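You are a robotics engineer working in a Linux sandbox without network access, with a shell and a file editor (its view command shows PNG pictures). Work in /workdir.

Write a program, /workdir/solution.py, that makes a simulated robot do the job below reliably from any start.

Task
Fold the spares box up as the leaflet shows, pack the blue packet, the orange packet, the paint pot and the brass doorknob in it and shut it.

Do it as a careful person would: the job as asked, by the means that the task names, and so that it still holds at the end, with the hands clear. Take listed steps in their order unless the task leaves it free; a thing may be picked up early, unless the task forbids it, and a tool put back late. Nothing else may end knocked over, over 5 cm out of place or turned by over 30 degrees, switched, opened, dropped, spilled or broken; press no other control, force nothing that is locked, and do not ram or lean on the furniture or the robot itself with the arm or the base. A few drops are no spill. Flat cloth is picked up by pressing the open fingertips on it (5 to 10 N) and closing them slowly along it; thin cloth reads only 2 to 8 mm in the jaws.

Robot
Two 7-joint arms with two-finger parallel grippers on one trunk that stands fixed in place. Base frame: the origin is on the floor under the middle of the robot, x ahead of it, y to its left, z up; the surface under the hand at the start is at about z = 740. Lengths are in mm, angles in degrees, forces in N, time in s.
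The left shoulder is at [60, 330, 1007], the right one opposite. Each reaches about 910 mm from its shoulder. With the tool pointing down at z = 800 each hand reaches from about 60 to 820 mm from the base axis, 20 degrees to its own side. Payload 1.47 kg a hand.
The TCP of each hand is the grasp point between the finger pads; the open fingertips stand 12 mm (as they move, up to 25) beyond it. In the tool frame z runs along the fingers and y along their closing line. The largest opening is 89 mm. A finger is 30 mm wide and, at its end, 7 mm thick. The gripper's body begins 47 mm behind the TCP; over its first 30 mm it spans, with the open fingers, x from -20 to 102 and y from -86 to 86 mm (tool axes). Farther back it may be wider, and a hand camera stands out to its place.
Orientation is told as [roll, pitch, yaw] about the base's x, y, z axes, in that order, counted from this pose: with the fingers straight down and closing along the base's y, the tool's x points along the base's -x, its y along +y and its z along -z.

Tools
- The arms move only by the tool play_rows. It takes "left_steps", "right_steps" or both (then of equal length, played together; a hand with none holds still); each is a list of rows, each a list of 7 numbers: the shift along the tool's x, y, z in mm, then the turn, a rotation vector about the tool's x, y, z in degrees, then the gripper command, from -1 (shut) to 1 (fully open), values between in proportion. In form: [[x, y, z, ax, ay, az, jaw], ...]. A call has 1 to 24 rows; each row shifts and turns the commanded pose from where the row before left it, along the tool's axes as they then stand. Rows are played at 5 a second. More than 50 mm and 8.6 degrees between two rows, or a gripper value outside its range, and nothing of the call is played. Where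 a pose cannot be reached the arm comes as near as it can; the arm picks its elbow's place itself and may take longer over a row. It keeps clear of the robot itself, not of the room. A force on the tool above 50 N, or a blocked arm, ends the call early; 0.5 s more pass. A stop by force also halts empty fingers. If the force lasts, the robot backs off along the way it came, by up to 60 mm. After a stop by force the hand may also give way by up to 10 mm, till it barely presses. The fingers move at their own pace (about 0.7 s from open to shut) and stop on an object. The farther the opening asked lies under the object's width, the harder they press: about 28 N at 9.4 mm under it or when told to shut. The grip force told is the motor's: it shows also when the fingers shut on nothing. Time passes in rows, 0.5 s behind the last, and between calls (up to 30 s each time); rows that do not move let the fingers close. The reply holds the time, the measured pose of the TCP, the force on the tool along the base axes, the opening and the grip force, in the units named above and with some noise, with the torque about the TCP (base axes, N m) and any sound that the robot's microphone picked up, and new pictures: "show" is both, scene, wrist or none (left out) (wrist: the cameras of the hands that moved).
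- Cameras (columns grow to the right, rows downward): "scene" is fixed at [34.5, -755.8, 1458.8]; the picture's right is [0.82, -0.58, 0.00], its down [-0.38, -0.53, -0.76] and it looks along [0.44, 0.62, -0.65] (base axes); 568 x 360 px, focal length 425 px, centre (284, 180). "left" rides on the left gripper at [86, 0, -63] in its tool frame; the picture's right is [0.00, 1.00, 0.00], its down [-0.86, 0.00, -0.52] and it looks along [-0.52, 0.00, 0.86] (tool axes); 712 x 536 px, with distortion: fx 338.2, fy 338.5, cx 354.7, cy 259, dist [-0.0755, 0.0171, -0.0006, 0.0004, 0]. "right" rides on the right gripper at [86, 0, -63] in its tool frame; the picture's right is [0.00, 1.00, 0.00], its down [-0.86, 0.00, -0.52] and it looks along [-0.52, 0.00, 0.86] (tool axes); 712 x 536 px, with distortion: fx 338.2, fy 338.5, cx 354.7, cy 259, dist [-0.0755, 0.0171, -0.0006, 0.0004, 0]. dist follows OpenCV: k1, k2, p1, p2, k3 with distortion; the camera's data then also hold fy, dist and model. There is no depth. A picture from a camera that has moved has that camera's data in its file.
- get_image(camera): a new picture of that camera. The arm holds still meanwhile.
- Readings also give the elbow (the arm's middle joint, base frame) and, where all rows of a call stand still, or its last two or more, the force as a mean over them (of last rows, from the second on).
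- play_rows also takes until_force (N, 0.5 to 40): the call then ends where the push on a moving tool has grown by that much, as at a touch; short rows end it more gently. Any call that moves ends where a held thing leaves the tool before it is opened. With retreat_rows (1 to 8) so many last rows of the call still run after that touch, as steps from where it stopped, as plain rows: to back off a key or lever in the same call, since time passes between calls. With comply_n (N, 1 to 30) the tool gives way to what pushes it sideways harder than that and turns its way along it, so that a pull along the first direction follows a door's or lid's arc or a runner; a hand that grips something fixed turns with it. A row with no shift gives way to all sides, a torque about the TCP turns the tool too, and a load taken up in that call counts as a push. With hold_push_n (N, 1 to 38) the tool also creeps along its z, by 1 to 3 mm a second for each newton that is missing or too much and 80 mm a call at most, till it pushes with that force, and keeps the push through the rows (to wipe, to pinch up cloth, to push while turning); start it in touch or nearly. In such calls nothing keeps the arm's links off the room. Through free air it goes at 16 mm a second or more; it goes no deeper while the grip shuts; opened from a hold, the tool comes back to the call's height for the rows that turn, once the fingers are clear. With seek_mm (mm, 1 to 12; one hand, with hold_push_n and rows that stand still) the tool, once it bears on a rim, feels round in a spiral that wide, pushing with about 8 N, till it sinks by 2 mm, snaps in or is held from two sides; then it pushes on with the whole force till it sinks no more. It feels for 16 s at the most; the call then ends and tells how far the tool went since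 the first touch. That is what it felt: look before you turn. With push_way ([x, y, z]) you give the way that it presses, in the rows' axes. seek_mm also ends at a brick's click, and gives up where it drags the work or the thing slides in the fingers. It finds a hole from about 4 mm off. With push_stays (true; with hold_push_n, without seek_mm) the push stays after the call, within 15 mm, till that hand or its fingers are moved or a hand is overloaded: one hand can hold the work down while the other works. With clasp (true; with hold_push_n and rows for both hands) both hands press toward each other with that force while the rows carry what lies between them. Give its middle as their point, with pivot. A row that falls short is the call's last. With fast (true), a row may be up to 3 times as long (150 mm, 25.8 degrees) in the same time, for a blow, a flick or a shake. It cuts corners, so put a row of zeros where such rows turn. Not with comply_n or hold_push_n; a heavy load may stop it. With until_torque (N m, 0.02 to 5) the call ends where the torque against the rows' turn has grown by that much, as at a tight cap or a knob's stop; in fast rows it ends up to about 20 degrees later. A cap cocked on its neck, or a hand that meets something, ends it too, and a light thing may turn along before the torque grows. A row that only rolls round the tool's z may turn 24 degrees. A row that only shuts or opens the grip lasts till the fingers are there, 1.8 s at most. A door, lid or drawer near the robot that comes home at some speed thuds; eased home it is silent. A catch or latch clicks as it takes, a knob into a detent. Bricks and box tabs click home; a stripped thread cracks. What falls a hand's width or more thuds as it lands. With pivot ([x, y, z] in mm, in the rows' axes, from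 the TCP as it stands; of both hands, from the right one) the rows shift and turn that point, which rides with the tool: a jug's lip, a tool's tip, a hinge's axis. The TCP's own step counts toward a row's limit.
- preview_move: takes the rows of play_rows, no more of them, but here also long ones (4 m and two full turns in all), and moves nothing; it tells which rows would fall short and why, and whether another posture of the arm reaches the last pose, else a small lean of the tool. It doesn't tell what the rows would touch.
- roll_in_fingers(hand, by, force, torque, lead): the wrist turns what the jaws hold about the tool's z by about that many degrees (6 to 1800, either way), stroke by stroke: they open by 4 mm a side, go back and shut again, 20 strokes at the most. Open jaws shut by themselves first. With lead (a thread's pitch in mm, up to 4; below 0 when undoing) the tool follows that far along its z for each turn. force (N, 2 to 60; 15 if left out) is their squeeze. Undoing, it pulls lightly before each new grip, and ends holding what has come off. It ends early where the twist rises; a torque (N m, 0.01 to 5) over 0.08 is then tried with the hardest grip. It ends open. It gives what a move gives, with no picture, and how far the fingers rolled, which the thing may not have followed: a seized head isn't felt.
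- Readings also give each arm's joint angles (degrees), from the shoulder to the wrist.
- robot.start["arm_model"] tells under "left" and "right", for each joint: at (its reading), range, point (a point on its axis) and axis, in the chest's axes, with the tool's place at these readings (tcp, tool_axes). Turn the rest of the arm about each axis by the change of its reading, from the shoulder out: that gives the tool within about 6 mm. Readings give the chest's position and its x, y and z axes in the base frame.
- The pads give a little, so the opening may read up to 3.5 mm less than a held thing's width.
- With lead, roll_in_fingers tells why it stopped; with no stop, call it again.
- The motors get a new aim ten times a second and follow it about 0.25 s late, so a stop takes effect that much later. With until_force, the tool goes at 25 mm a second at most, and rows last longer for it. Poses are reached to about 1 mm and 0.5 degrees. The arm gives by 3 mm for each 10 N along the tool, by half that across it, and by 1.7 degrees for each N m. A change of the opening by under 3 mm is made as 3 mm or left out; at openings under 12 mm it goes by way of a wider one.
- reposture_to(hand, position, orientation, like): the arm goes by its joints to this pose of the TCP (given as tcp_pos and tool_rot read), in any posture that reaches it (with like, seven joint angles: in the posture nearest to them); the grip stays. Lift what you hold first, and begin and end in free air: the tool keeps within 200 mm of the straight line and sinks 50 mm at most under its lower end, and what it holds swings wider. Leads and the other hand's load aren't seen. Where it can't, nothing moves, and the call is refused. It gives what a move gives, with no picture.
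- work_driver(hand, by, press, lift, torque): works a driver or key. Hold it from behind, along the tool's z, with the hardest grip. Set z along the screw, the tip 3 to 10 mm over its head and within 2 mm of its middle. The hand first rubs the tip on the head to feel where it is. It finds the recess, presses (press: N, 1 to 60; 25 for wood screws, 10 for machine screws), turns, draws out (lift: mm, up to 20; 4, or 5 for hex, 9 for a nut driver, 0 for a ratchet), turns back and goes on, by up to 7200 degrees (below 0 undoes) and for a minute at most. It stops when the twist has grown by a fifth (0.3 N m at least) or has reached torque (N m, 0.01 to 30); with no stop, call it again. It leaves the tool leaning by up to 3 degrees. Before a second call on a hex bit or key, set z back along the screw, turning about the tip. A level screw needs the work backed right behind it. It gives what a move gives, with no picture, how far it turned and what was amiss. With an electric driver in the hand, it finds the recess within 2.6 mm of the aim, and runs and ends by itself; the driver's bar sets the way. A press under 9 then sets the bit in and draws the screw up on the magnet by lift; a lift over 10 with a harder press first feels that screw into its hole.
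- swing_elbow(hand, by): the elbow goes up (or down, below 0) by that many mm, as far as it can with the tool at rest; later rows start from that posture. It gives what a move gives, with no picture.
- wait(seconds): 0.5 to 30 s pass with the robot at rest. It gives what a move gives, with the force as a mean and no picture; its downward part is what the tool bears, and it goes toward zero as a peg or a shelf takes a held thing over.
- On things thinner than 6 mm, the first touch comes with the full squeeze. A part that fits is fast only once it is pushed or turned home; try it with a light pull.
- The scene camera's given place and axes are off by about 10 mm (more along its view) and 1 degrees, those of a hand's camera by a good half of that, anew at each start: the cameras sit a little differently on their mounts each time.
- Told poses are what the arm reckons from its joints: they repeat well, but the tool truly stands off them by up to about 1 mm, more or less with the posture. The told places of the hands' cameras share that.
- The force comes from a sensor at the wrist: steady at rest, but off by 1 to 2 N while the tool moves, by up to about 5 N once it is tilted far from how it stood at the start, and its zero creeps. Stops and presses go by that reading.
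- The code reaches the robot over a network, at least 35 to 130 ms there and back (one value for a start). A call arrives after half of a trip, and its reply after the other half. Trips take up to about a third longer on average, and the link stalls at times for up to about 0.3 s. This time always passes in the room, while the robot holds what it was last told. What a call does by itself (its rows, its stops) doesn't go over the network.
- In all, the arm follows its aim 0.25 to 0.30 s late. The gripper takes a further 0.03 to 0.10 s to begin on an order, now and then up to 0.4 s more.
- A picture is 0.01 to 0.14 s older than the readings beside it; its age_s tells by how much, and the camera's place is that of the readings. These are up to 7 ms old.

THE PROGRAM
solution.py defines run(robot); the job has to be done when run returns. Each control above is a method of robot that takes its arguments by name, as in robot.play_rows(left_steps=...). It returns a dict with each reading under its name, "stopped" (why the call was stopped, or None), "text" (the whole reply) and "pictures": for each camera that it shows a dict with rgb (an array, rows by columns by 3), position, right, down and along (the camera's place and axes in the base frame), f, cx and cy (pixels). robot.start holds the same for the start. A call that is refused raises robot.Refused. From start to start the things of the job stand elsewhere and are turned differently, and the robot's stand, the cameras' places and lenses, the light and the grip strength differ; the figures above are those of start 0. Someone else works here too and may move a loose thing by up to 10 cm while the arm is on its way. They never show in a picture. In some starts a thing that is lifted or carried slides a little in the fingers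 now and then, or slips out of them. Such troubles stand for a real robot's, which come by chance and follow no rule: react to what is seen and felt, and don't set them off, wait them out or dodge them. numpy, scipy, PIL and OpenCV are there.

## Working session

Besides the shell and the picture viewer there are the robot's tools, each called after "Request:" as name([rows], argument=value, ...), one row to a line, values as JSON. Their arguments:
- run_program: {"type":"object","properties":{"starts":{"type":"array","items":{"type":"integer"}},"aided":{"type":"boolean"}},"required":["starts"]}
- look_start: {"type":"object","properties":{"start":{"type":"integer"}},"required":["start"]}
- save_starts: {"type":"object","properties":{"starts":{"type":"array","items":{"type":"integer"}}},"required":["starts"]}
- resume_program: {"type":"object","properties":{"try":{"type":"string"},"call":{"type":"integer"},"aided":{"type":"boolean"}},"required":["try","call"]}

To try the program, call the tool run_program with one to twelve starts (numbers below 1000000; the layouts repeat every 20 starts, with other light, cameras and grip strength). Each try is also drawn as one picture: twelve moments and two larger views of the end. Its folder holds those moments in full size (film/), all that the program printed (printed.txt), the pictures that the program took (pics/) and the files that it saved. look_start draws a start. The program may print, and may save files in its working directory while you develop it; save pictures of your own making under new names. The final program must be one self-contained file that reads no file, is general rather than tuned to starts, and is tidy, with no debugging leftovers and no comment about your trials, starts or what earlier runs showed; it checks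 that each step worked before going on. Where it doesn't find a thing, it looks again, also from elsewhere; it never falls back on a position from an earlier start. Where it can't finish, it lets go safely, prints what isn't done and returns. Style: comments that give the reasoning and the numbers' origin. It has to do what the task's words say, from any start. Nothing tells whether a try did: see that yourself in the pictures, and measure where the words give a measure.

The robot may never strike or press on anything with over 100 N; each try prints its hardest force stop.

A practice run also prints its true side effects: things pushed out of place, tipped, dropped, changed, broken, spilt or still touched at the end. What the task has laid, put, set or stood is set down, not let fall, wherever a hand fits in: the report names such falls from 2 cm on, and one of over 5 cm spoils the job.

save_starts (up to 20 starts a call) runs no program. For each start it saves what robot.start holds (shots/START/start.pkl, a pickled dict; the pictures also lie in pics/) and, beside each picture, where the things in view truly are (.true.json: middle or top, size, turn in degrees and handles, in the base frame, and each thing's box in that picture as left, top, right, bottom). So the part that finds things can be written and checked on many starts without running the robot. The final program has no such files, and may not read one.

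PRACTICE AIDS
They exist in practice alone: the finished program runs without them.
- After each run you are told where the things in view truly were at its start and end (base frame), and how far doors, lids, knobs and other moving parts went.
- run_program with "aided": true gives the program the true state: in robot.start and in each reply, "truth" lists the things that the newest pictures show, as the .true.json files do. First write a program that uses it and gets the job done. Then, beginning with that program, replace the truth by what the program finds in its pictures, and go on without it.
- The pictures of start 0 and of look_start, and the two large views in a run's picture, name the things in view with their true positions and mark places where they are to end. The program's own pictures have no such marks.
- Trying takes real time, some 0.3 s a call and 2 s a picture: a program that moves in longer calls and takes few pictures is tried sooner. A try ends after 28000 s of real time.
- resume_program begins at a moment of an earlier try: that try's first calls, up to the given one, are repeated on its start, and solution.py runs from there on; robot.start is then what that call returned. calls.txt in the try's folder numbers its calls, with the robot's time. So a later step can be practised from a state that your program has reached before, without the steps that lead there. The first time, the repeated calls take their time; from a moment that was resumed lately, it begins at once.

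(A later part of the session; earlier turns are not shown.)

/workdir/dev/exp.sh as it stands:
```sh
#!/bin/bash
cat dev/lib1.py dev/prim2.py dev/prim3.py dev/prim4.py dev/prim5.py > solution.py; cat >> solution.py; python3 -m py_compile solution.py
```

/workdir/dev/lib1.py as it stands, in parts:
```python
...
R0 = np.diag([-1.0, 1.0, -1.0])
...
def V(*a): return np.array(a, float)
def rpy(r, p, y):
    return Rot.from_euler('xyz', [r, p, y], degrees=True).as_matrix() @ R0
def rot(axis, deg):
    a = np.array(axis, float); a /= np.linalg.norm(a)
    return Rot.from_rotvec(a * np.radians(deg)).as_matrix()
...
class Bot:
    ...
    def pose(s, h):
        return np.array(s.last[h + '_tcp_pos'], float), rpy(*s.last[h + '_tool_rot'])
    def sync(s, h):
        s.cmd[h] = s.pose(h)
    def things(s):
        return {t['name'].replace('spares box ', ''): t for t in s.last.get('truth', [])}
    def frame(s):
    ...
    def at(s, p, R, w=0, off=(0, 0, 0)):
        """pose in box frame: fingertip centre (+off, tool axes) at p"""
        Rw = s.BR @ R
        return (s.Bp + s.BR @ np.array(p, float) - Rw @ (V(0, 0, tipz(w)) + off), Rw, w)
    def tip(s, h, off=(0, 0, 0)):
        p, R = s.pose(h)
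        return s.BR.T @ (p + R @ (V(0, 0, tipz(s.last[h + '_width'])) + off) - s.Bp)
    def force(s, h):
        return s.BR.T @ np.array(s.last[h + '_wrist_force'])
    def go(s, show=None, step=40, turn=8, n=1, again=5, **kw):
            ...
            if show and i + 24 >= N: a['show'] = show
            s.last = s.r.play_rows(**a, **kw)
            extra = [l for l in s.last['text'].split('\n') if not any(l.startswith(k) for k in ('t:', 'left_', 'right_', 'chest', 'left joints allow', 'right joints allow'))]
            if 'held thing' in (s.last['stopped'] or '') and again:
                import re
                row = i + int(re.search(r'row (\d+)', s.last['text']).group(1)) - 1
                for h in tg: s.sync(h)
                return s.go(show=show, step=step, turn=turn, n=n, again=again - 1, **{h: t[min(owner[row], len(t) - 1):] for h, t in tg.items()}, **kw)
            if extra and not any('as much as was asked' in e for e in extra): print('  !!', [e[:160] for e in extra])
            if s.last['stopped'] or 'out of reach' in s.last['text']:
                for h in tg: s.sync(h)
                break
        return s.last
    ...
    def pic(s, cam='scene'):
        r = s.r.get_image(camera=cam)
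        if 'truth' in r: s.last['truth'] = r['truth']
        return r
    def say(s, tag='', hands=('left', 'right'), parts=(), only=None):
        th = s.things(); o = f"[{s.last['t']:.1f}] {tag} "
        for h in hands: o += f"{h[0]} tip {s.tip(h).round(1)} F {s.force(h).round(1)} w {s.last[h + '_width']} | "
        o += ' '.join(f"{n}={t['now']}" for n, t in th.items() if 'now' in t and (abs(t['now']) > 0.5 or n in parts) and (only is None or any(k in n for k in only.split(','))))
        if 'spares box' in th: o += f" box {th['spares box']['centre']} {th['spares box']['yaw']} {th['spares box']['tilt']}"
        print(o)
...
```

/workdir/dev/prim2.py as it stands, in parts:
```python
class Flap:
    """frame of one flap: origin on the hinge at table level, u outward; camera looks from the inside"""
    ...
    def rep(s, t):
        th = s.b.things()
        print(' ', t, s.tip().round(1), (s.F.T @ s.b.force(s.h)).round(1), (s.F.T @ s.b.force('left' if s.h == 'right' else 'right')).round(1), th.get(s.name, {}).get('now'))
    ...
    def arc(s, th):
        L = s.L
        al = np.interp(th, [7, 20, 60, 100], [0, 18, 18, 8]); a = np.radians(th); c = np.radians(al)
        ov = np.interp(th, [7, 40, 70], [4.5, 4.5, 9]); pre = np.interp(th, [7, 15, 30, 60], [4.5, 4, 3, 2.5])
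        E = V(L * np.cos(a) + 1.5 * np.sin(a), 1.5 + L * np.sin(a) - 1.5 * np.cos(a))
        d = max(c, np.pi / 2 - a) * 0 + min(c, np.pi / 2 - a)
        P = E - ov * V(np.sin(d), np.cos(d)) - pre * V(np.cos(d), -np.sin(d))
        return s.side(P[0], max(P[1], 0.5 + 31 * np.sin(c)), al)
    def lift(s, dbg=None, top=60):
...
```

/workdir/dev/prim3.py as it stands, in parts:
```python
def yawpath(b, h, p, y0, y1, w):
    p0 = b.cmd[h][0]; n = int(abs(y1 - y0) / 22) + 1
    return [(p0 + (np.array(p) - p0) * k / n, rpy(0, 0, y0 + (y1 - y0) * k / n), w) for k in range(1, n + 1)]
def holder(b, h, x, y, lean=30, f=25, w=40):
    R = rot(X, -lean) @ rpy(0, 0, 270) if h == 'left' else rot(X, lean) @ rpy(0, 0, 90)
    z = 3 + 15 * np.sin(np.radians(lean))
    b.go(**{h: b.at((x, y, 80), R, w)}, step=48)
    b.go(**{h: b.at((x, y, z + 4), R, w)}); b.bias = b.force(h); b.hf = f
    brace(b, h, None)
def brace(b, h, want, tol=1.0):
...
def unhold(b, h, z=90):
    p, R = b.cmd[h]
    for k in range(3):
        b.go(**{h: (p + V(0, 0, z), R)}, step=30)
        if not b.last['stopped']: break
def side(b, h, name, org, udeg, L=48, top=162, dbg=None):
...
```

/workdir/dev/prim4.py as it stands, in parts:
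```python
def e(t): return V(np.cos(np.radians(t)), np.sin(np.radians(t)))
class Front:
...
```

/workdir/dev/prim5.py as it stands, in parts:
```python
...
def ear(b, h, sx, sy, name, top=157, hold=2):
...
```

View /workdir/a.png

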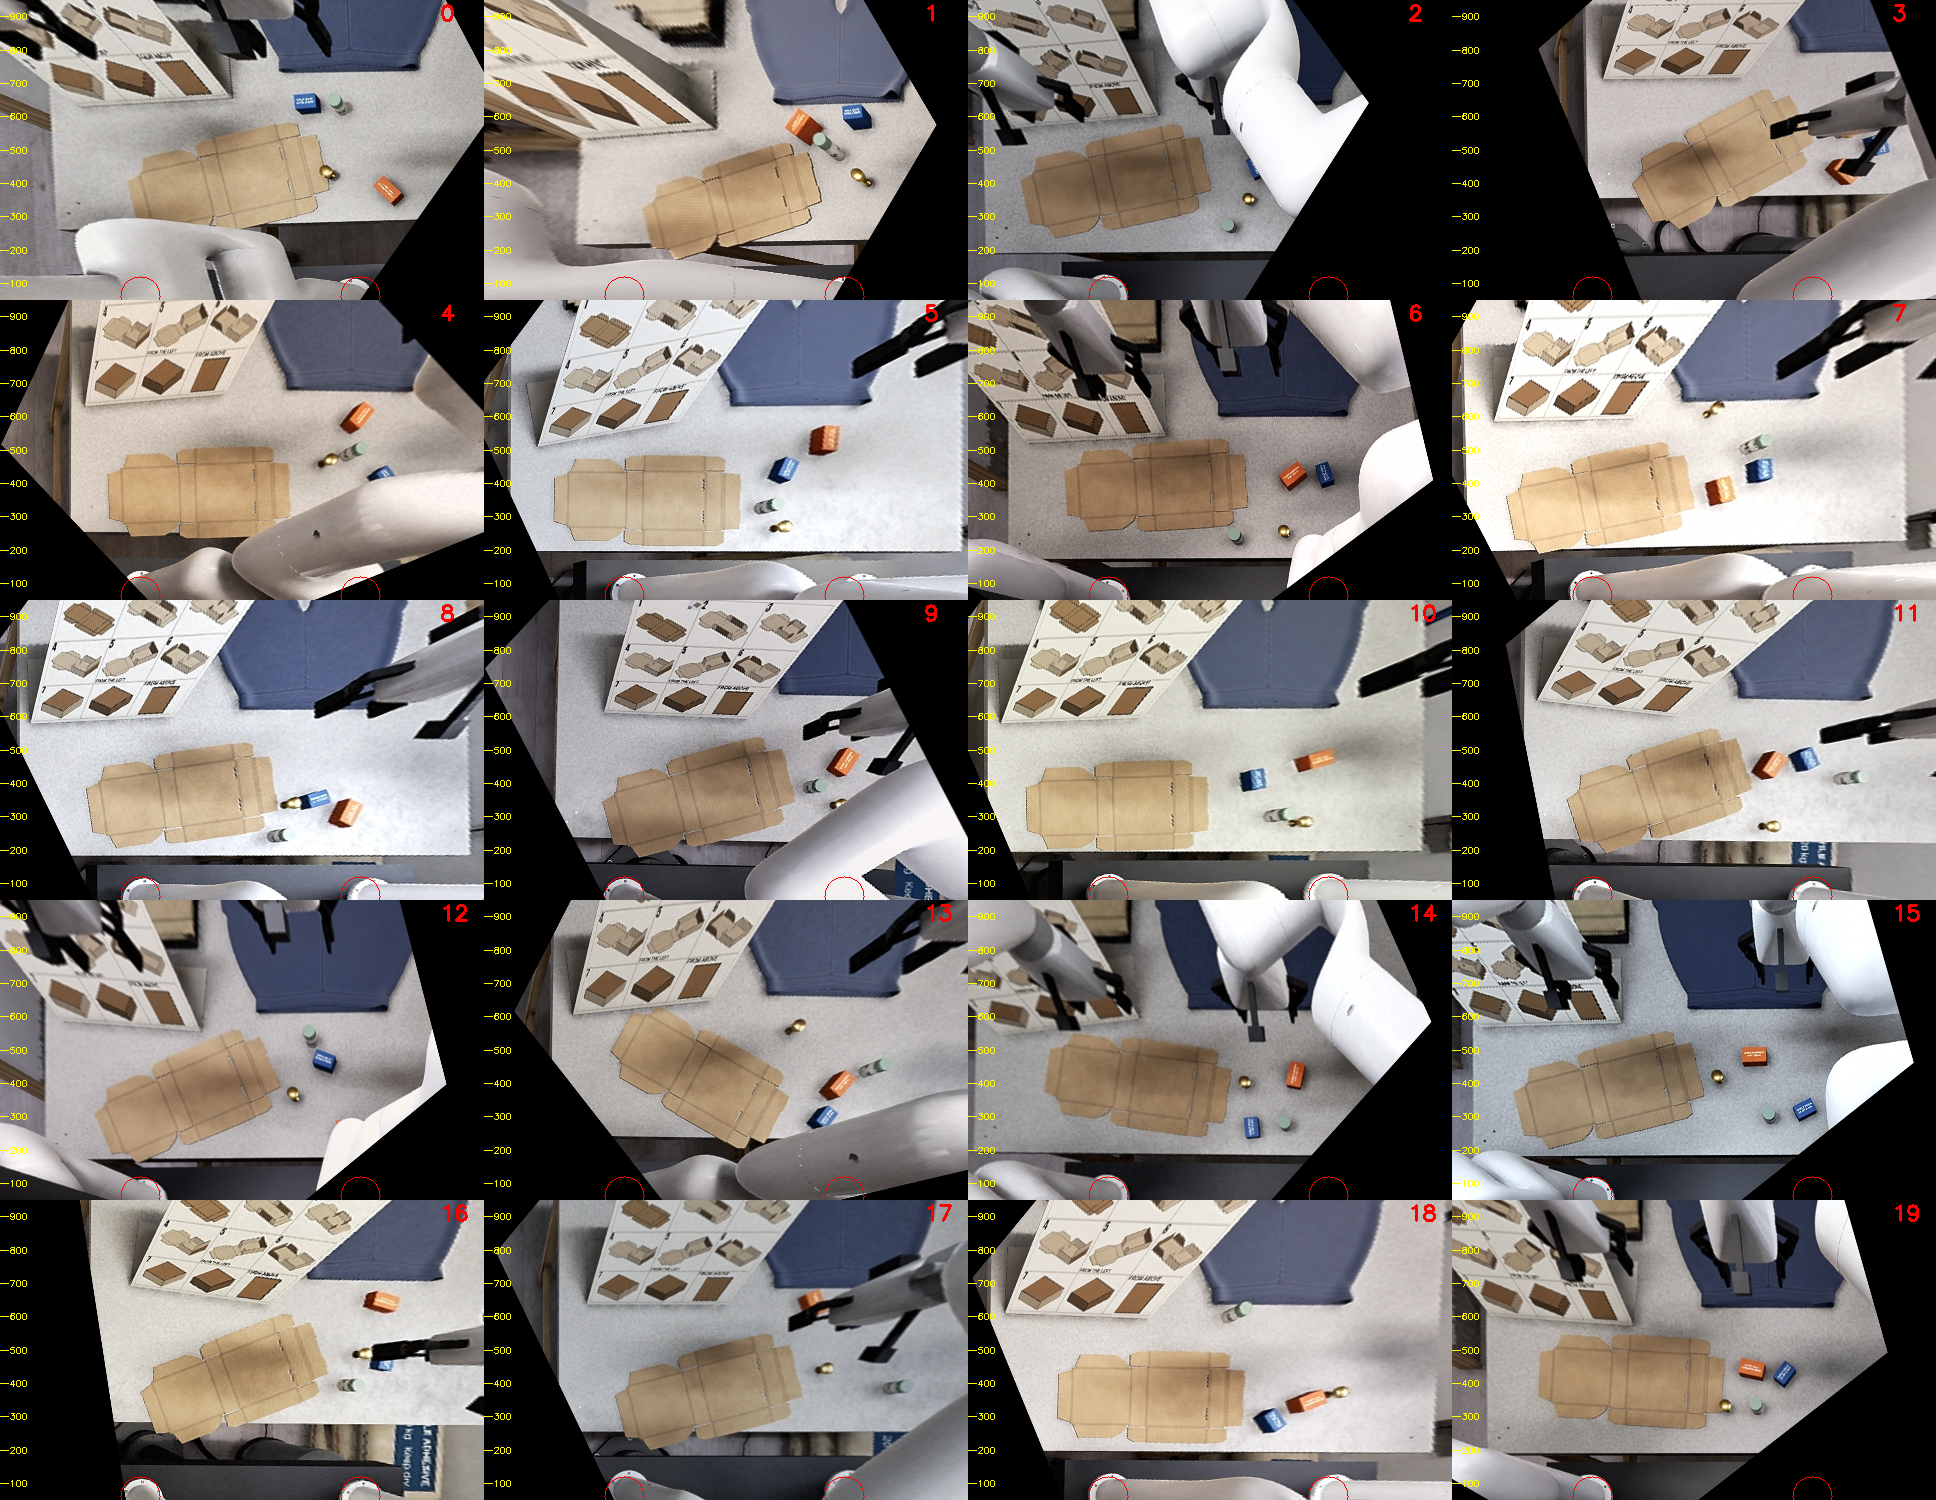

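```bash
cd /workdir; dev/exp.sh <<'EOF'
def run(robot):
    b = Bot(robot); b.last['truth'] = robot.start['truth']; b.frame(); b.hf = 25
    b.w['left'] = 40; b.w['right'] = 40
    f = Front(b)
    f.go(f.pose((-3.4, 62), 0, 0), n=5)
    f.go(f.pose((-3.4, 42), 0, 0), n=8, show='wrist', until_force=30); f.rep('press')
    f.go(f.pose((-3.4, 90), 0, 0), show='wrist'); f.rep('free')
    unhold(b, 'left', 90)
    b.go(left=b.at((0, 226, 90), rpy(0, 0, 270), 60), right=b.at((0, -30, 90), rpy(0, 0, 180), 60))
    b.go(right=b.at((0, -30, 90), rpy(0, 0, 90), 60))
    P = {'left': ((0, 226), 270), 'right': ((0, -30), 90)}
    def T(z): return {h: b.at((*p, z), rpy(0, 0, y), 60) for h, (p, y) in P.items()}
    b.go(**T(10)); b.go(**T(-0.5), n=4); b.say('down', only='none')
    b.Bp = V(410, -30, 740); b.BR = np.eye(3) @ rot(Z, -8)
    b.go(**T(-0.5), step=12, show='wrist'); b.say('dragged', only='none')
    b.Bp = V(410, -30, 740); b.BR = np.eye(3)
    b.go(**T(-0.5), step=5, show='wrist'); b.say('turned', only='none')
    b.go(**T(90), show='wrist'); b.frame(); b.say('up', only='none')
    holder(b, 'right', 0, -20)
    ear(b, 'left', -1, 1, 'left back ear')
    b.pic('scene')
EOF
```

```text
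(no output)
```

Request:
resume_program(try="025_start4", call=112, aided=true)

```text
start 4: the program ran to its end; ended at 245 s after 25 calls; force stops 0; side effects: spares box is still touched; picture: runs/026_start4/film.png
truly, at the start (base frame, mm): spares box middle [361.0, 74.0, 741.0], turned 3.0 degrees; blue packet middle [402.0, -390.0, 751.0], turned 38.0 degrees; spares box inside top [361.0, 76.0, 743.0], turned 3.0 degrees; orange packet middle [581.0, -309.0, 752.0], turned 142.0 degrees; paint pot middle [476.0, -292.0, 758.0], turned -107.0 degrees; brass doorknob middle [450.0, -218.0, 755.0], turned 112.0 degrees; spares box right front ear middle [477.0, -38.0, 741.0], turned to -0.0 degrees (shut 90.0, open 0.0); spares box right side middle [472.0, 79.0, 741.0], turned to 0.0 degrees (shut 90.0, open 0.0); spares box front wall middle [366.0, -42.0, 741.0], turned to -0.0 degrees (shut 90.0, open 0.0); spares box wall top middle [368.0, -69.0, 741.0], turned to -0.0 degrees (shut 90.0, open 0.0); spares box inner wall middle [369.0, -96.0, 741.0], turned to 0.0 degrees (shut 90.0, open 0.0); spares box right back ear middle [466.0, 194.0, 741.0], turned to 0.0 degrees (shut 90.0, open 0.0); spares box left front ear middle [256.0, -48.0, 741.0], turned to -0.0 degrees (shut 90.0, open 0.0); spares box back wall middle [356.0, 190.0, 741.0], turned to -0.0 degrees (shut 90.0, open 0.0); spares box left side middle [251.0, 69.0, 741.0], turned to 0.0 degrees (shut 90.0, open 0.0); spares box left back ear middle [246.0, 184.0, 741.0], turned to 0.0 degrees (shut 90.0, open 0.0)
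truly, at the end (base frame, mm): spares box middle [399.0, -8.0, 741.0], turned -4.0 degrees; blue packet middle [402.0, -390.0, 751.0], turned 38.0 degrees; spares box inner wall middle [392.0, -92.0, 766.0], turned to 91.0 degrees (shut 90.0, open 0.0); spares box wall top middle [392.0, -96.0, 790.0], turned to 88.2 degrees (shut 90.0, open 0.0); spares box front wall middle [392.0, -99.0, 766.0], turned to 89.4 degrees (shut 90.0, open 0.0); spares box left front ear middle [335.0, -91.0, 766.0], turned to 89.6 degrees (shut 90.0, open 0.0); spares box right side middle [485.0, -14.0, 766.0], turned to 89.2 degrees (shut 90.0, open 0.0); spares box left back ear middle [346.0, 85.0, 765.0], turned to 90.0 degrees (shut 90.0, open 0.0); spares box left side middle [312.0, -1.0, 766.0], turned to 90.0 degrees (shut 90.0, open 0.0); spares box back wall middle [407.0, 108.0, 741.0], turned to 0.0 degrees (shut 90.0, open 0.0); spares box right back ear middle [465.0, 76.0, 766.0], turned to 89.1 degrees (shut 90.0, open 0.0); spares box left lid wing middle [315.0, 229.0, 742.0], turned to 0.1 degrees (shut 90.0, open 0.0); spares box lid middle [416.0, 218.0, 742.0], turned to -0.0 degrees (shut 90.0, open 0.0); spares box right lid wing middle [516.0, 214.0, 742.0], turned to 0.0 degrees (shut 90.0, open 0.0); spares box lid flap middle [424.0, 324.0, 742.0], turned to 0.0 degrees (shut 90.0, open 0.0); spares box leaflet middle [726.0, 301.0, 873.0], turned -84.0 degrees
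truly, parts that move: spares box right front ear turns from 90 (shut) to 0 (open) degrees: -0 at the start, -0 to 92 on the way, 89.6 at the end; spares box right side turns from 90 (shut) to 0 (open) degrees: 0 at the start, 0 to 90.5 on the way, 89.2 at the end; spares box front wall turns from 90 (shut) to 0 (open) degrees: -0 at the start, -0 to 90.6 on the way, 89.4 at the end; spares box wall top turns from 90 (shut) to 0 (open) degrees: -0 at the start, -0 to 98 on the way, 88.2 at the end; spares box inner wall turns from 90 (shut) to 0 (open) degrees: 0 at the start, 0 to 102.8 on the way, 91 at the end; spares box right back ear turns from 90 (shut) to 0 (open) degrees: 0 at the start, 0 to 89.3 on the way, 89.1 at the end; spares box left front ear turns from 90 (shut) to 0 (open) degrees: -0 at the start, -0 to 90.3 on the way, 89.6 at the end; spares box back wall turns from 90 (shut) to 0 (open) degrees: -0 at the start, -0 to -0 on the way, 0 at the end
[206] press tip -4.6 50.2 F 5.7 21.4 w 0.0 90.6 87.5 91.6 90.3 90.4 90.0 89.1 [369.0, 74.0, 741.0]
[208] free tip -3.5 89.6 F 0.2 -0.1 w 0.0 89.4 88.2 91.0 89.6 89.6 90.0 89.2 [369.0, 74.0, 741.0]
[216.5] down l tip [1.000e-01 2.256e+02 3.300e+00] F [-4.3  0.5 13.1] w 64.0 | r tip [ -0.1 -29.6   2.6] F [-0.9 -2.3  6.4] w 60.8 |  box [369.0, 74.0, 741.0] 1.0 0
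[220.9] dragged l tip [  0.8 227.    2.7] F [-2.6  4.2 10.2] w 60.8 | r tip [  0.7 -29.    2.9] F [-1.1  0.5  7.9] w 59.5 |  box [399.0, -7.0, 741.0] -6.0 0
[224.2] turned l tip [  3.8 225.3   2.9] F [ 3.7 -0.5  5.7] w 60.8 | r tip [  0.3 -27.7   2.7] F [-3.2 -1.   8. ] w 59.5 |  box [399.0, -8.0, 741.0] -4.0 0
[226.3] up l tip [ -3.6 203.7  90.4] F [-0.1  0.4 -0.7] w 60.1 | r tip [ 15.3 -51.6  90.3] F [-0.1 -0.1 -0.4] w 58.4 |  box [399.0, -8.0, 741.0] -4.0 0
[244.7] left back ear right side=89.2 left back ear=90.0 left side=90.0 box [399.0, -8.0, 741.0] -4.0 0
```

```bash
cd /workdir; dev/exp.sh <<'EOF'
def run(robot):
    b = Bot(robot); b.last['truth'] = robot.start['truth']; b.frame()
    b.go(left=yawpath(b, 'left', b.at((0, 226, 200), R0)[0], 0, 90, 60), right=yawpath(b, 'right', b.at((0, -100, 200), R0)[0], 0, 90, 60))
    P = {'left': ((0, 226), 90), 'right': ((0, -30), 90)}
    def T(z): return {h: b.at((*p, z), rpy(0, 0, y), 60) for h, (p, y) in P.items()}
    b.go(**T(60)); b.go(**T(7)); b.go(**T(7), n=4, hold_push_n=12); print(b.last['text'][:100])
    b.sync('left'); b.sync('right'); b.say('down', only='none')
    for d in ((0, 30), (0, -30), (-20, 0), (20, 0)):
        b.go(**{h: (b.cmd[h][0] + V(*d, 0), b.cmd[h][1]) for h in P}, step=4, hold_push_n=12, show='wrist'); b.say(d, only='none')
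        for h in P: b.cmd[h][0][2] = b.pose(h)[0][2]
    b.Bp = b.Bp + V(0, 0, 0); b.BR = rot(Z, b.yaw * 0.3)
    b.go(**T(3), step=4, hold_push_n=12, show='wrist'); b.say('turn', only='none')
EOF
```

```text
(no output)
```

Request:
run_program(starts=[12,13], aided=true)

```text
start 12: the program ran to its end; ended at 15 s after 9 calls; force stops 0; side effects: none; picture: runs/027_start12/film.png
truly, at the start (base frame, mm): spares box middle [400.0, 136.0, 741.0], turned 23.0 degrees; blue packet middle [466.0, -208.0, 751.0], turned 70.0 degrees; spares box inside top [400.0, 138.0, 743.0], turned 23.0 degrees; orange packet middle [262.0, -276.0, 752.0], turned 84.0 degrees; paint pot middle [533.0, -169.0, 758.0], turned -161.0 degrees; brass doorknob middle [366.0, -118.0, 755.0], turned -68.0 degrees; spares box left side middle [298.0, 94.0, 741.0], turned to 0.0 degrees (shut 90.0, open 0.0); spares box front wall middle [445.0, 29.0, 741.0], turned to -0.0 degrees (shut 90.0, open 0.0); spares box left front ear middle [344.0, -15.0, 741.0], turned to -0.0 degrees (shut 90.0, open 0.0); spares box wall top middle [455.0, 4.0, 741.0], turned to -0.0 degrees (shut 90.0, open 0.0); spares box inner wall middle [466.0, -21.0, 741.0], turned to 0.0 degrees (shut 90.0, open 0.0); spares box right side middle [502.0, 179.0, 741.0], turned to 0.0 degrees (shut 90.0, open 0.0); spares box back wall middle [356.0, 243.0, 741.0], turned to -0.0 degrees (shut 90.0, open 0.0); spares box left back ear middle [254.0, 200.0, 741.0], turned to 0.0 degrees (shut 90.0, open 0.0); spares box right front ear middle [548.0, 71.0, 741.0], turned to -0.0 degrees (shut 90.0, open 0.0); spares box right back ear middle [458.0, 285.0, 741.0], turned to 0.0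 degrees (shut 90.0, open 0.0)
truly, at the end (base frame, mm): spares box middle [400.0, 136.0, 741.0], turned 23.0 degrees; blue packet middle [466.0, -208.0, 751.0], turned 70.0 degrees; spares box inside top [400.0, 138.0, 743.0], turned 23.0 degrees; orange packet middle [262.0, -276.0, 752.0], turned 84.0 degrees; paint pot middle [533.0, -169.0, 758.0], turned -161.0 degrees; brass doorknob middle [366.0, -118.0, 755.0], turned -68.0 degrees; spares box lid middle [313.0, 345.0, 741.0], turned to 0.0 degrees (shut 90.0, open 0.0); spares box right lid wing middle [405.0, 387.0, 741.0], turned to 0.0 degrees (shut 90.0, open 0.0); spares box lid flap middle [272.0, 443.0, 741.0], turned to 0.0 degrees (shut 90.0, open 0.0); spares box left lid wing middle [219.0, 309.0, 741.0], turned to 0.0 degrees (shut 90.0, open 0.0); spares box back wall middle [356.0, 243.0, 741.0], turned to -0.0 degrees (shut 90.0, open 0.0); spares box front wall middle [445.0, 29.0, 741.0], turned to -0.0 degrees (shut 90.0, open 0.0); spares box wall top middle [455.0, 4.0, 741.0], turned to -0.0 degrees (shut 90.0, open 0.0); spares box inner wall middle [466.0, -21.0, 741.0], turned to 0.0 degrees (shut 90.0, open 0.0); spares box right back ear middle [458.0, 285.0, 741.0], turned to 0.0 degrees (shut 90.0, open 0.0); spares box left back ear middle [254.0, 200.0, 741.0], turned to 0.0 degrees (shut 90.0, open 0.0)
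truly, parts that move: spares box left side turns from 90 (shut) to 0 (open) degrees: 0 at the start, 0 to 0 on the way, 0 at the end; spares box front wall turns from 90 (shut) to 0 (open) degrees: -0 at the start, -0 to -0 on the way, -0 at the end; spares box left front ear turns from 90 (shut) to 0 (open) degrees: -0 at the start, -0 to -0 on the way, -0 at the end; spares box wall top turns from 90 (shut) to 0 (open) degrees: -0 at the start, -0 to -0 on the way, -0 at the end; spares box inner wall turns from 90 (shut) to 0 (open) degrees: 0 at the start, 0 to 0 on the way, 0 at the end; spares box right side turns from 90 (shut) to 0 (open) degrees: 0 at the start, 0 to 0 on the way, 0 at the end; spares box back wall turns from 90 (shut) to 0 (open) degrees: -0 at the start, -0 to -0 on the way, -0 at the end; spares box left back ear turns from 90 (shut) to 0 (open) degrees: 0 at the start, 0 to 0 on the way, 0 at the end
  !! ['right hand out of reach, approached as far as the arm can: row 15 (row 15: joint 7 at its end (1 is at the shoulder); short by 18.0 mm and 5.0 degrees)']
  !! ['right hand out of reach, approached as far as the arm can: row 1 (row 1: joint 7 at its end (1 is at the shoulder); short by 33.0 mm and 5.0 degrees)']
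  !! ['right hand out of reach, approached as far as the arm can: row 1 (row 1: joint 1, 7 at its end (1 is at the shoulder); short by 33.0 mm and 4.0 degrees)']
  !! ['right hand out of reach, approached as far as the arm can: row 1 (row 1: joint 7 at its end (1 is at the shoulder); short by 34.0 mm and 4.0 degrees)']
t: 7.7
left_tcp_pos: [312.3, 344.8, 879.4]
left_tool_rot: [0.0, -0.1, 100.2]
left_wrist_force: [-0.5
[7.7] down l tip [ -0.7 226.2 118.5] F [-0.3  0.7  0.1] w 60.0 | r tip [  -9.8 -111.6  203.3] F [-0.1  0.   0.2] w 60.0 |  box [400.0, 136.0, 741.0] 23.0 0
[9.9] (0, 30) l tip [ 11.5 253.8  79.9] F [0.2 0.4 0.2] w 60.0 | r tip [  1.1 -83.4 163.2] F [-0.  -0.3 -0.1] w 60.0 |  box [400.0, 136.0, 741.0] 23.0 0
  !! ['right hand out of reach, approached as far as the arm can: row 7 (row 7: joint 7 at its end (1 is at the shoulder); short by 1.0 mm and 0.0 degrees)']
[12.0] (0, -30) l tip [  1.6 229.3  46.2] F [0.3 0.2 0.3] w 60.0 | r tip [  -9.3 -109.   128.2] F [-0.1 -0.2  0.3] w 60.0 |  box [400.0, 136.0, 741.0] 23.0 0
  !! ['right hand out of reach, approached as far as the arm can: row 1 (row 1: joint 7 at its end (1 is at the shoulder); short by 4.0 mm and 0.0 degrees)']
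[12.9] (-20, 0) l tip [ -2.2 230.9  41.4] F [-0.1  0.   0.3] w 60.0 | r tip [  -9.2 -108.9  128.3] F [-0.1  0.   0. ] w 60.0 |  box [400.0, 136.0, 741.0] 23.0 0
  !! ['right hand out of reach, approached as far as the arm can: row 1 (row 1: joint 7 at its end (1 is at the shoulder); short by 4.0 mm and 0.0 degrees)']
[13.8] (20, 0) l tip [  1.8 229.7  37.1] F [-0.2  0.3  0.3] w 60.0 | r tip [  -9.2 -108.9  128.3] F [ 0.   0.  -0.1] w 60.0 |  box [400.0, 136.0, 741.0] 23.0 0
  !! ['right hand out of reach, approached as far as the arm can: row 1 (row 1: joint 7 at its end (1 is at the shoulder); short by 4.0 mm and 0.0 degrees)']
[14.6] turn l tip [-60.1 221.2  30.7] F [-0.1  0.2  0.1] w 60.0 | r tip [  21.  -107.2  128.3] F [ 0.1 -0.  -0.1] w 60.0 |  box [400.0, 136.0, 741.0] 23.0 0

start 13: the program ran to its end; ended at 23 s after 11 calls; force stops 0; side effects: spares box is still touched; spares box lid is still touched; picture: runs/027_start13/film.png
truly, at the start (base frame, mm): spares box middle [386.0, 21.0, 741.0], turned -28.0 degrees; blue packet middle [297.0, -275.0, 751.0], turned -37.0 degrees; spares box inside top [387.0, 22.0, 743.0], turned -28.0 degrees; orange packet middle [396.0, -316.0, 752.0], turned -40.0 degrees; paint pot middle [446.0, -419.0, 758.0], turned 16.0 degrees; brass doorknob middle [564.0, -181.0, 755.0], turned 78.0 degrees; spares box right side middle [483.0, -32.0, 741.0], turned to 0.0 degrees (shut 90.0, open 0.0); spares box right back ear middle [538.0, 70.0, 741.0], turned to 0.0 degrees (shut 90.0, open 0.0); spares box back wall middle [441.0, 123.0, 741.0], turned to -0.0 degrees (shut 90.0, open 0.0); spares box right front ear middle [428.0, -135.0, 741.0], turned to -0.0 degrees (shut 90.0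, open 0.0); spares box front wall middle [331.0, -81.0, 741.0], turned to -0.0 degrees (shut 90.0, open 0.0); spares box left side middle [289.0, 73.0, 741.0], turned to 0.0 degrees (shut 90.0, open 0.0); spares box left back ear middle [343.0, 175.0, 741.0], turned to 0.0 degrees (shut 90.0, open 0.0); spares box right lid wing middle [583.0, 175.0, 741.0], turned to 0.0 degrees (shut 90.0, open 0.0); spares box wall top middle [318.0, -105.0, 741.0], turned to -0.0 degrees (shut 90.0, open 0.0); spares box lid middle [493.0, 220.0, 741.0], turned to 0.0 degrees (shut 90.0, open 0.0)
truly, at the end (base frame, mm): spares box middle [385.0, 21.0, 741.0], turned -24.0 degrees; blue packet middle [297.0, -275.0, 751.0], turned -37.0 degrees; spares box inside top [385.0, 23.0, 743.0], turned -24.0 degrees; orange packet middle [396.0, -316.0, 752.0], turned -40.0 degrees; brass doorknob middle [564.0, -181.0, 755.0], turned 78.0 degrees; spares box lid middle [477.0, 228.0, 741.0], turned to 0.0 degrees (shut 90.0, open 0.0); spares box left lid wing middle [386.0, 272.0, 742.0], turned to 0.1 degrees (shut 90.0, open 0.0); spares box front wall middle [338.0, -85.0, 742.0], turned to 0.0 degrees (shut 90.0, open 0.0); spares box right side middle [486.0, -24.0, 742.0], turned to 0.0 degrees (shut 90.0, open 0.0); spares box back wall middle [432.0, 127.0, 741.0], turned to -0.0 degrees (shut 90.0, open 0.0); spares box wall top middle [326.0, -110.0, 742.0], turned to -0.0 degrees (shut 90.0, open 0.0); spares box left back ear middle [331.0, 171.0, 742.0], turned to 0.0 degrees (shut 90.0, open 0.0); spares box left side middle [284.0, 66.0, 742.0], turned to 0.0 degrees (shut 90.0, open 0.0); spares box lid flap middle [520.0, 324.0, 741.0], turned to 0.0 degrees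 (shut 90.0, open 0.0); spares box right front ear middle [438.0, -131.0, 742.0], turned to 0.0 degrees (shut 90.0, open 0.0); spares box inner wall middle [315.0, -134.0, 742.0], turned to -0.0 degrees (shut 90.0, open 0.0)
truly, parts that move: spares box right side turns from 90 (shut) to 0 (open) degrees: 0 at the start, 0 to 0 on the way, 0 at the end; spares box right back ear turns from 90 (shut) to 0 (open) degrees: 0 at the start, 0 to 0 on the way, 0 at the end; spares box back wall turns from 90 (shut) to 0 (open) degrees: -0 at the start, -0 to -0 on the way, -0 at the end; spares box right front ear turns from 90 (shut) to 0 (open) degrees: -0 at the start, -0 to -0 on the way, 0 at the end; spares box front wall turns from 90 (shut) to 0 (open) degrees: -0 at the start, -0 to -0 on the way, 0 at the end; spares box left side turns from 90 (shut) to 0 (open) degrees: 0 at the start, 0 to 0 on the way, 0 at the end; spares box left back ear turns from 90 (shut) to 0 (open) degrees: 0 at the start, 0 to 0 on the way, 0 at the end; spares box right lid wing turns from 90 (shut) to 0 (open) degrees: 0 at the start, 0 to 0.1 on the way, 0.1 at the end
t: 7.5
left_tcp_pos: [493.7, 219.1, 763.0]
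left_tool_rot: [0.0, 0.1, 61.8]
left_wrist_force: [-4.8, 
[7.5] down l tip [  0.9 225.6   2.5] F [-4.7 -1.3 13.3] w 62.0 | r tip [  0.8 -30.1   2.2] F [-1.6 -4.3 13.1] w 61.6 |  box [386.0, 21.0, 741.0] -28.0 0
[9.7] (0, 30) l tip [ -9.7 249.9   2.4] F [ 0.9 -4.7 11. ] w 61.2 | r tip [-11.3  -4.2   1.8] F [ 1.8 -5.  10.6] w 61.6 |  box [389.0, 45.0, 741.0] -29.0 0
[12.5] (0, -30) l tip [  1.9 229.8   1.9] F [-3.   4.4 10.6] w 61.6 | r tip [ -0.6 -25.7   1.4] F [-1.9  2.6 11.4] w 61.2 |  box [389.0, 24.0, 741.0] -29.0 0
[14.1] (-20, 0) l tip [-10.8 220.    2.1] F [ 3.8  3.7 10.4] w 61.6 | r tip [-13.2 -35.3   1.6] F [ 4.   1.9 12.3] w 60.8 |  box [378.0, 20.0, 741.0] -29.0 0
[16.9] (20, 0) l tip [  1.7 225.1   2.6] F [-2.7 -2.4 10.5] w 60.4 | r tip [  0.3 -29.7   2. ] F [-3.3 -3.6 12.9] w 60.8 |  box [385.0, 22.0, 741.0] -29.0 0
[22.7] turn l tip [ 10.  223.8   2. ] F [ 6.1 -4.2 12.7] w 61.2 | r tip [  0.1 -27.1   2.5] F [-2.1  4.1  9.9] w 60.0 |  box [385.0, 21.0, 741.0] -24.0 0
```

```bash
cd /workdir; cat >> dev/prim5.py <<'EOF'
def holder2(b, h, x, y, lean, yaw, f=25, w=40):
    R = rot(X, lean) @ rpy(0, 0, yaw)
    z = 3 + 15 * np.sin(np.radians(abs(lean)))
    b.go(**{h: b.at((x, y, 90), R, w)}, step=48)
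    b.go(**{h: b.at((x, y, z + 4), R, w)}); b.bias = b.force(h); b.hf = f
    brace(b, h, None)
def flap(b, h, name, org, udeg, L, top=170, camin=True, W=40):
    f = Flap(b, h, name, org, udeg, L, camin); f.W = W; f.N = 6
    f.go(f.side(L + 7, 70, 0, 3), step=48)
    f.lift(None)
    f.go([f.arc(x) for x in np.linspace(68, top, 11)])
    f.go(f.arc(top), n=21, show='wrist'); f.rep('top')
    f.go([f.arc(x) for x in np.linspace(top - 15, 80, 4)] + [f.side(25, 40, 5), f.side(25, 75, 0)], show='wrist')
    f.rep('rest')
EOF
dev/exp.sh <<'EOF'
def run(robot):
    np.set_printoptions(suppress=True)
    b = Bot(robot); b.last['truth'] = robot.start['truth']; b.frame(); b.hf = 25
    b.w['left'] = 52; b.w['right'] = 40
    unhold(b, 'right', 120)
    b.go(left=b.at((0, 330, 130), rpy(0, 0, 270), 40), right=b.at((0, -20, 130), rpy(0, 0, 90), 40))
    b.go(left=[b.at((0, 330, 130), rpy(0, 0, a), 40) for a in (180, 90)], right=[b.at((0, -20, 130), rpy(0, 0, a), 40) for a in (180, 270)])
    b.go(left=b.at((140, 255, 130), rpy(0, 0, 90), 40)); b.go(left=b.at((140, 255, 130), rpy(0, 0, 15), 40))
    holder2(b, 'right', 0, 185, 42, 270)
    flap(b, 'left', 'right lid wing', (82.2, 255), 0, 40.8); b.frame()
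    b.go(left=yawpath(b, 'left', b.at((0, 370, 110), R0)[0], 0, 90, 40))
    b.go(left=yawpath(b, 'left', b.at((-140, 280, 90), R0)[0], 90, 180, 40))
    brace(b, 'right', (-4, 0))
    flap(b, 'left', 'left lid wing', (-82.2, 255), 180, 40.8); b.frame()
    b.go(left=yawpath(b, 'left', b.at((0, 370, 90), R0)[0], 180, 270, 40))
    brace(b, 'right', (0, 4))
    flap(b, 'left', 'lid flap', (0, 312), 90, 41.5, camin=False); b.frame()
    b.pic('scene')
EOF
tail -1 runs/026_start4/calls.txt
```

```text
137 244.8 s get_image
```

Request:
resume_program(try="026_start4", call=136, aided=true)

```text
start 4: the program ran to its end; ended at 352 s after 55 calls; force stops 0; side effects: spares box lid is still touched; picture: runs/028_start4/film.png
truly, at the start (base frame, mm): spares box middle [361.0, 74.0, 741.0], turned 3.0 degrees; blue packet middle [402.0, -390.0, 751.0], turned 38.0 degrees; spares box inside top [361.0, 76.0, 743.0], turned 3.0 degrees; orange packet middle [581.0, -309.0, 752.0], turned 142.0 degrees; paint pot middle [476.0, -292.0, 758.0], turned -107.0 degrees; brass doorknob middle [450.0, -218.0, 755.0], turned 112.0 degrees; spares box right front ear middle [477.0, -38.0, 741.0], turned to -0.0 degrees (shut 90.0, open 0.0); spares box right side middle [472.0, 79.0, 741.0], turned to 0.0 degrees (shut 90.0, open 0.0); spares box front wall middle [366.0, -42.0, 741.0], turned to -0.0 degrees (shut 90.0, open 0.0); spares box wall top middle [368.0, -69.0, 741.0], turned to -0.0 degrees (shut 90.0, open 0.0); spares box inner wall middle [369.0, -96.0, 741.0], turned to 0.0 degrees (shut 90.0, open 0.0); spares box right back ear middle [466.0, 194.0, 741.0], turned to 0.0 degrees (shut 90.0, open 0.0); spares box left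 front ear middle [256.0, -48.0, 741.0], turned to -0.0 degrees (shut 90.0, open 0.0); spares box back wall middle [356.0, 190.0, 741.0], turned to -0.0 degrees (shut 90.0, open 0.0); spares box left side middle [251.0, 69.0, 741.0], turned to 0.0 degrees (shut 90.0, open 0.0); spares box left back ear middle [246.0, 184.0, 741.0], turned to 0.0 degrees (shut 90.0, open 0.0)
truly, at the end (base frame, mm): spares box middle [402.0, -6.0, 742.0], turned -6.0 degrees; spares box inside top [402.0, -4.0, 743.0], turned -6.0 degrees; spares box back wall middle [413.0, 109.0, 741.0], turned to -0.0 degrees (shut 90.0, open 0.0); spares box lid middle [424.0, 219.0, 741.0], turned to 0.1 degrees (shut 90.0, open 0.0); spares box lid flap middle [432.0, 302.0, 761.0], turned to 100.6 degrees (shut 90.0, open 0.0); spares box left lid wing middle [346.0, 230.0, 760.0], turned to 100.7 degrees (shut 90.0, open 0.0); spares box left back ear middle [351.0, 88.0, 765.0], turned to 89.9 degrees (shut 90.0, open 0.0); spares box right lid wing middle [503.0, 215.0, 760.0], turned to 98.5 degrees (shut 90.0, open 0.0); spares box right back ear middle [470.0, 77.0, 766.0], turned to 89.1 degrees (shut 90.0, open 0.0); spares box left side middle [316.0, 3.0, 766.0], turned to 90.0 degrees (shut 90.0, open 0.0); spares box leaflet middle [726.0, 301.0, 873.0], turned -84.0 degrees
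truly, parts that move: spares box right front ear turns from 90 (shut) to 0 (open) degrees: -0 at the start, -0 to 90.4 on the way, 89.6 at the end; spares box right side turns from 90 (shut) to 0 (open) degrees: 0 at the start, 0 to 89.2 on the way, 89.1 at the end; spares box front wall turns from 90 (shut) to 0 (open) degrees: -0 at the start, -0 to 90.6 on the way, 89.4 at the end; spares box wall top turns from 90 (shut) to 0 (open) degrees: -0 at the start, -0 to 88.2 on the way, 88.2 at the end; spares box inner wall turns from 90 (shut) to 0 (open) degrees: 0 at the start, 0 to 99.1 on the way, 91 at the end; spares box right back ear turns from 90 (shut) to 0 (open) degrees: 0 at the start, 0 to 89.3 on the way, 89.1 at the end; spares box left front ear turns from 90 (shut) to 0 (open) degrees: -0 at the start, -0 to 90.3 on the way, 89.6 at the end; spares box back wall turns from 90 (shut) to 0 (open) degrees: -0 at the start, -0.1 to -0 on the way, -0 at the end
  du -0.5 dz 0.2
  pre 3.5 [41.3 -0.3  0.7] [ 5.3  1.2 -1.1] [-5.1 -8.2 25.1] 0.8
  level [39.4  0.2  0.7] [ 5.8  0.3 -1.8] [-5.  -7.2 24.5] 5.0
  top [-31.6  -0.8   8.7] [0.  0.8 3.4] [-5.5 -6.9 24.3] 169.2
  rest [24.4 -0.4 74.3] [-0.1 -0.3  0. ] [-5.2 -6.7 24. ] 98.5
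  du -0.5 dz 0.7
  pre 3.5 [41.  -0.1  0.3] [ 6.5 -0.9  3.4] [ 2.5  1.6 25.3] 0.1
  level [40.  -0.2  0.3] [6.5 0.4 2.2] [ 2.7  1.9 25.6] 4.1
  top [-32.    0.9   5.5] [ 6.3 -0.4 15.7] [-1.9 -2.  24.7] 172.0
  rest [23.5  0.3 71.8] [-0.1  0.1 -0.4] [-1.3 -1.2 25.3] 100.7
  du 1.1 dz -0.0
  pre 6.2 [42.   0.1  0.2] [6.1 1.1 2.9] [-5.5  1.4 25.3] 0.0
  level [40.7  0.1  0.2] [ 4.7 -0.6  2.3] [-5.9  1.4 25.5] 5.3
  top [-29.2   0.    7.1] [1.5 0.3 7.4] [-5.4  1.3 25.3] 172.0
  rest [27.3  0.7 73.8] [-0.4 -0.4 -0.2] [-4.5  1.4 25.1] 100.6
```

```bash
cd /workdir; sed -i "s/if extra and not any('as much as was asked' in e for e in extra): print('  !!', \[e\[:160\] for e in extra\])/extra = [e for e in extra if 'as much as was asked' not in e]\n            if extra: print('  !!', [e[:160] for e in extra])/" dev/lib1.py; dev/exp.sh <<'EOF'
def run(robot):
    np.set_printoptions(suppress=True)
    b = Bot(robot); b.last['truth'] = robot.start['truth']; b.frame(); b.hf = 25
    b.w['left'] = 40; b.w['right'] = 40
    unhold(b, 'right', 120)
    b.go(right=b.at((0, -88, 130), rpy(0, 0, 270), 60)); b.go(right=[b.at((0, -88, 130), rpy(0, 0, a), 60) for a in (180, 90)])
    b.go(right=b.at((0, -88, 56), rpy(0, 0, 90), 60)); b.bias = b.force('right'); b.hf = 22; brace(b, 'right', None)
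    f = Flap(b, 'left', 'back wall', (0, 91.6), 90, 222, False); f.W = 40; f.N = 5
    f.go(f.side(229, 70, 0, 3), step=48)
    f.lift(None, 84); f.du = 0
    def rep(t):
        b.pic('scene'); th = b.things()
        print(t, f.tip().round(1), (f.F.T @ b.force('left')).round(1), *[th.get(n, {}).get('now') for n in ('back wall', 'lid', 'lid flap', 'left lid wing', 'right lid wing', 'left back ear', 'left side', 'right side')], th['spares box']['centre'])
    rep(84)
    for phi in (10, 30, 45, 60, 70, 76, 82, 88):
        P = V(0, 49.6) + 160 * e(90 + phi) + 1.5 * e(phi)
        f.go(f.side(P[0], P[1], 0), step=20, show='wrist', **({'until_force': 15} if phi > 60 else {})); rep(phi)
        if phi == 30: unhold(b, 'right', 40); b.go(right=b.at((0, -220, 120), rpy(0, 0, 90), 60))
    f.go(f.side(-160, 46, 0), n=3, until_force=15, show='wrist'); rep('press')
    f.go(f.side(-160, 110, 0), n=3, show='wrist'); rep('free')
EOF
tail -1 runs/028_start4/calls.txt
```

```text
191 351.8 s get_image
```

Request:
resume_program(try="028_start4", call=191, aided=true)

```text
start 4: the program ran to its end; ended at 400 s after 42 calls; force stops 0; side effects: none; picture: runs/029_start4/film.png
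truly, at the start (base frame, mm): spares box middle [361.0, 74.0, 741.0], turned 3.0 degrees; blue packet middle [402.0, -390.0, 751.0], turned 38.0 degrees; spares box inside top [361.0, 76.0, 743.0], turned 3.0 degrees; orange packet middle [581.0, -309.0, 752.0], turned 142.0 degrees; paint pot middle [476.0, -292.0, 758.0], turned -107.0 degrees; brass doorknob middle [450.0, -218.0, 755.0], turned 112.0 degrees; spares box right front ear middle [477.0, -38.0, 741.0], turned to -0.0 degrees (shut 90.0, open 0.0); spares box right side middle [472.0, 79.0, 741.0], turned to 0.0 degrees (shut 90.0, open 0.0); spares box front wall middle [366.0, -42.0, 741.0], turned to -0.0 degrees (shut 90.0, open 0.0); spares box wall top middle [368.0, -69.0, 741.0], turned to -0.0 degrees (shut 90.0, open 0.0); spares box inner wall middle [369.0, -96.0, 741.0], turned to 0.0 degrees (shut 90.0, open 0.0); spares box right back ear middle [466.0, 194.0, 741.0], turned to 0.0 degrees (shut 90.0, open 0.0); spares box left front ear middle [256.0, -48.0, 741.0], turned to -0.0 degrees (shut 90.0, open 0.0); spares box back wall middle [356.0, 190.0, 741.0], turned to -0.0 degrees (shut 90.0, open 0.0); spares box left side middle [251.0, 69.0, 741.0], turned to 0.0 degrees (shut 90.0, open 0.0); spares box left back ear middle [246.0, 184.0, 741.0], turned to 0.0 degrees (shut 90.0, open 0.0)
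truly, at the end (base frame, mm): spares box middle [403.0, 4.0, 741.0], turned -5.0 degrees; blue packet middle [402.0, -390.0, 751.0], turned 38.0 degrees; spares box inside top [403.0, 5.0, 743.0], turned -5.0 degrees; orange packet middle [581.0, -309.0, 752.0], turned 142.0 degrees; paint pot middle [476.0, -292.0, 758.0], turned -107.0 degrees; brass doorknob middle [450.0, -218.0, 755.0], turned 112.0 degrees; spares box wall top middle [395.0, -84.0, 790.0], turned to 89.7 degrees (shut 90.0, open 0.0); spares box inner wall middle [395.0, -81.0, 766.0], turned to 89.5 degrees (shut 90.0, open 0.0); spares box front wall middle [395.0, -88.0, 766.0], turned to 89.4 degrees (shut 90.0, open 0.0); spares box left front ear middle [338.0, -79.0, 766.0], turned to 89.6 degrees (shut 90.0, open 0.0); spares box right front ear middle [452.0, -90.0, 766.0], turned to 89.6 degrees (shut 90.0, open 0.0); spares box left side middle [316.0, 12.0, 766.0], turned to 89.1 degrees (shut 90.0, open 0.0); spares box right side middle [489.0, -4.0, 766.0], turned to 89.1 degrees (shut 90.0, open 0.0); spares box lid flap middle [412.0, 101.0, 935.0], turned to 100.4 degrees (shut 90.0, open 0.0); spares box left lid wing middle [334.0, 116.0, 856.0], turned to 100.6 degrees (shut 90.0, open 0.0); spares box right lid wing middle [491.0, 101.0, 856.0], turned to 98.5 degrees (shut 90.0, open 0.0)
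truly, parts that move: spares box right front ear turns from 90 (shut) to 0 (open) degrees: -0 at the start, -0 to 89.6 on the way, 89.6 at the end; spares box right side turns from 90 (shut) to 0 (open) degrees: 0 at the start, 0 to 89.3 on the way, 89.1 at the end; spares box front wall turns from 90 (shut) to 0 (open) degrees: -0 at the start, -0 to 90.6 on the way, 89.4 at the end; spares box wall top turns from 90 (shut) to 0 (open) degrees: -0 at the start, -0 to 89.7 on the way, 89.7 at the end; spares box inner wall turns from 90 (shut) to 0 (open) degrees: 0 at the start, 0 to 91 on the way, 89.5 at the end; spares box right back ear turns from 90 (shut) to 0 (open) degrees: 0 at the start, 0 to 89.1 on the way, 89.1 at the end; spares box left front ear turns from 90 (shut) to 0 (open) degrees: -0 at the start, -0 to 90.8 on the way, 89.6 at the end; spares box back wall turns from 90 (shut) to 0 (open) degrees: -0 at the start, -0.1 to 68.2 on the way, 33.2 at the end
  du 4.7 dz 0.6
  pre 6.2 [223.4  -0.1   0.5] [ 3.1 -0.5 -0.3] [-5.   5.1 21.5] 0.0
  level [222.1  -0.7   0.9] [ 3.3 -1.2  0.1] [-5.   4.6 21.1] 0.4
84 [ 25.4  -0.2 212.2] [ 0.7 -0.5  0.4] 50.9 40.6 100.6 100.6 None 89.9 90.0 89.3 [402.0, -6.0, 741.0]
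10 [-27.2   0.1 205.2] [0.8 0.5 0.7] 53.6 55.0 100.6 100.6 98.5 89.9 90.0 None [402.0, -6.0, 741.0]
30 [-79.2  -0.6 189. ] [ 2.8 -0.1  5.1] 57.0 65.2 100.6 100.6 98.4 101.8 90.0 None [402.0, -6.0, 741.0]
45 [-114.    -3.9  178.7] [ 6.1  3.1 23.7] 65.5 64.4 100.6 109.2 108.2 127.0 91.7 None [404.0, -15.0, 741.0]
60 [-139.8   -1.   130.3] [0.3 0.1 0.7] 66.3 84.8 100.6 126.1 119.0 None 91.6 None [403.0, 2.0, 741.0]
70 [-149.8    0.3  106.8] [-0.4 -0.5  0.8] 65.9 93.8 100.6 112.8 109.0 167.4 91.6 None [403.0, 2.0, 741.0]
76 [-154.5    0.1   90.9] [-0.3  0.3  1.2] 65.4 99.8 100.5 110.3 109.8 None 91.6 None [403.0, 2.0, 741.0]
82 [-158.3    0.3   74.8] [-0.7  0.   2.4] 65.9 104.9 100.5 111.8 110.7 None 89.2 89.1 [403.0, 3.0, 741.0]
88 [-161.1   -0.1   63.7] [ 0.2  2.7 10.7] 67.4 107.2 100.4 128.1 127.9 None 89.0 89.0 [403.0, 3.0, 741.0]
press [-160.8   -0.5   61.9] [0.2 1.  4.5] 68.2 107.0 100.4 133.0 132.7 None 89.0 89.0 [403.0, 4.0, 741.0]
free [-160.5    0.7  109.3] [ 0.1 -0.1 -0.5] 33.2 61.9 100.4 100.6 None 102.7 89.1 89.1 [403.0, 4.0, 741.0]
```

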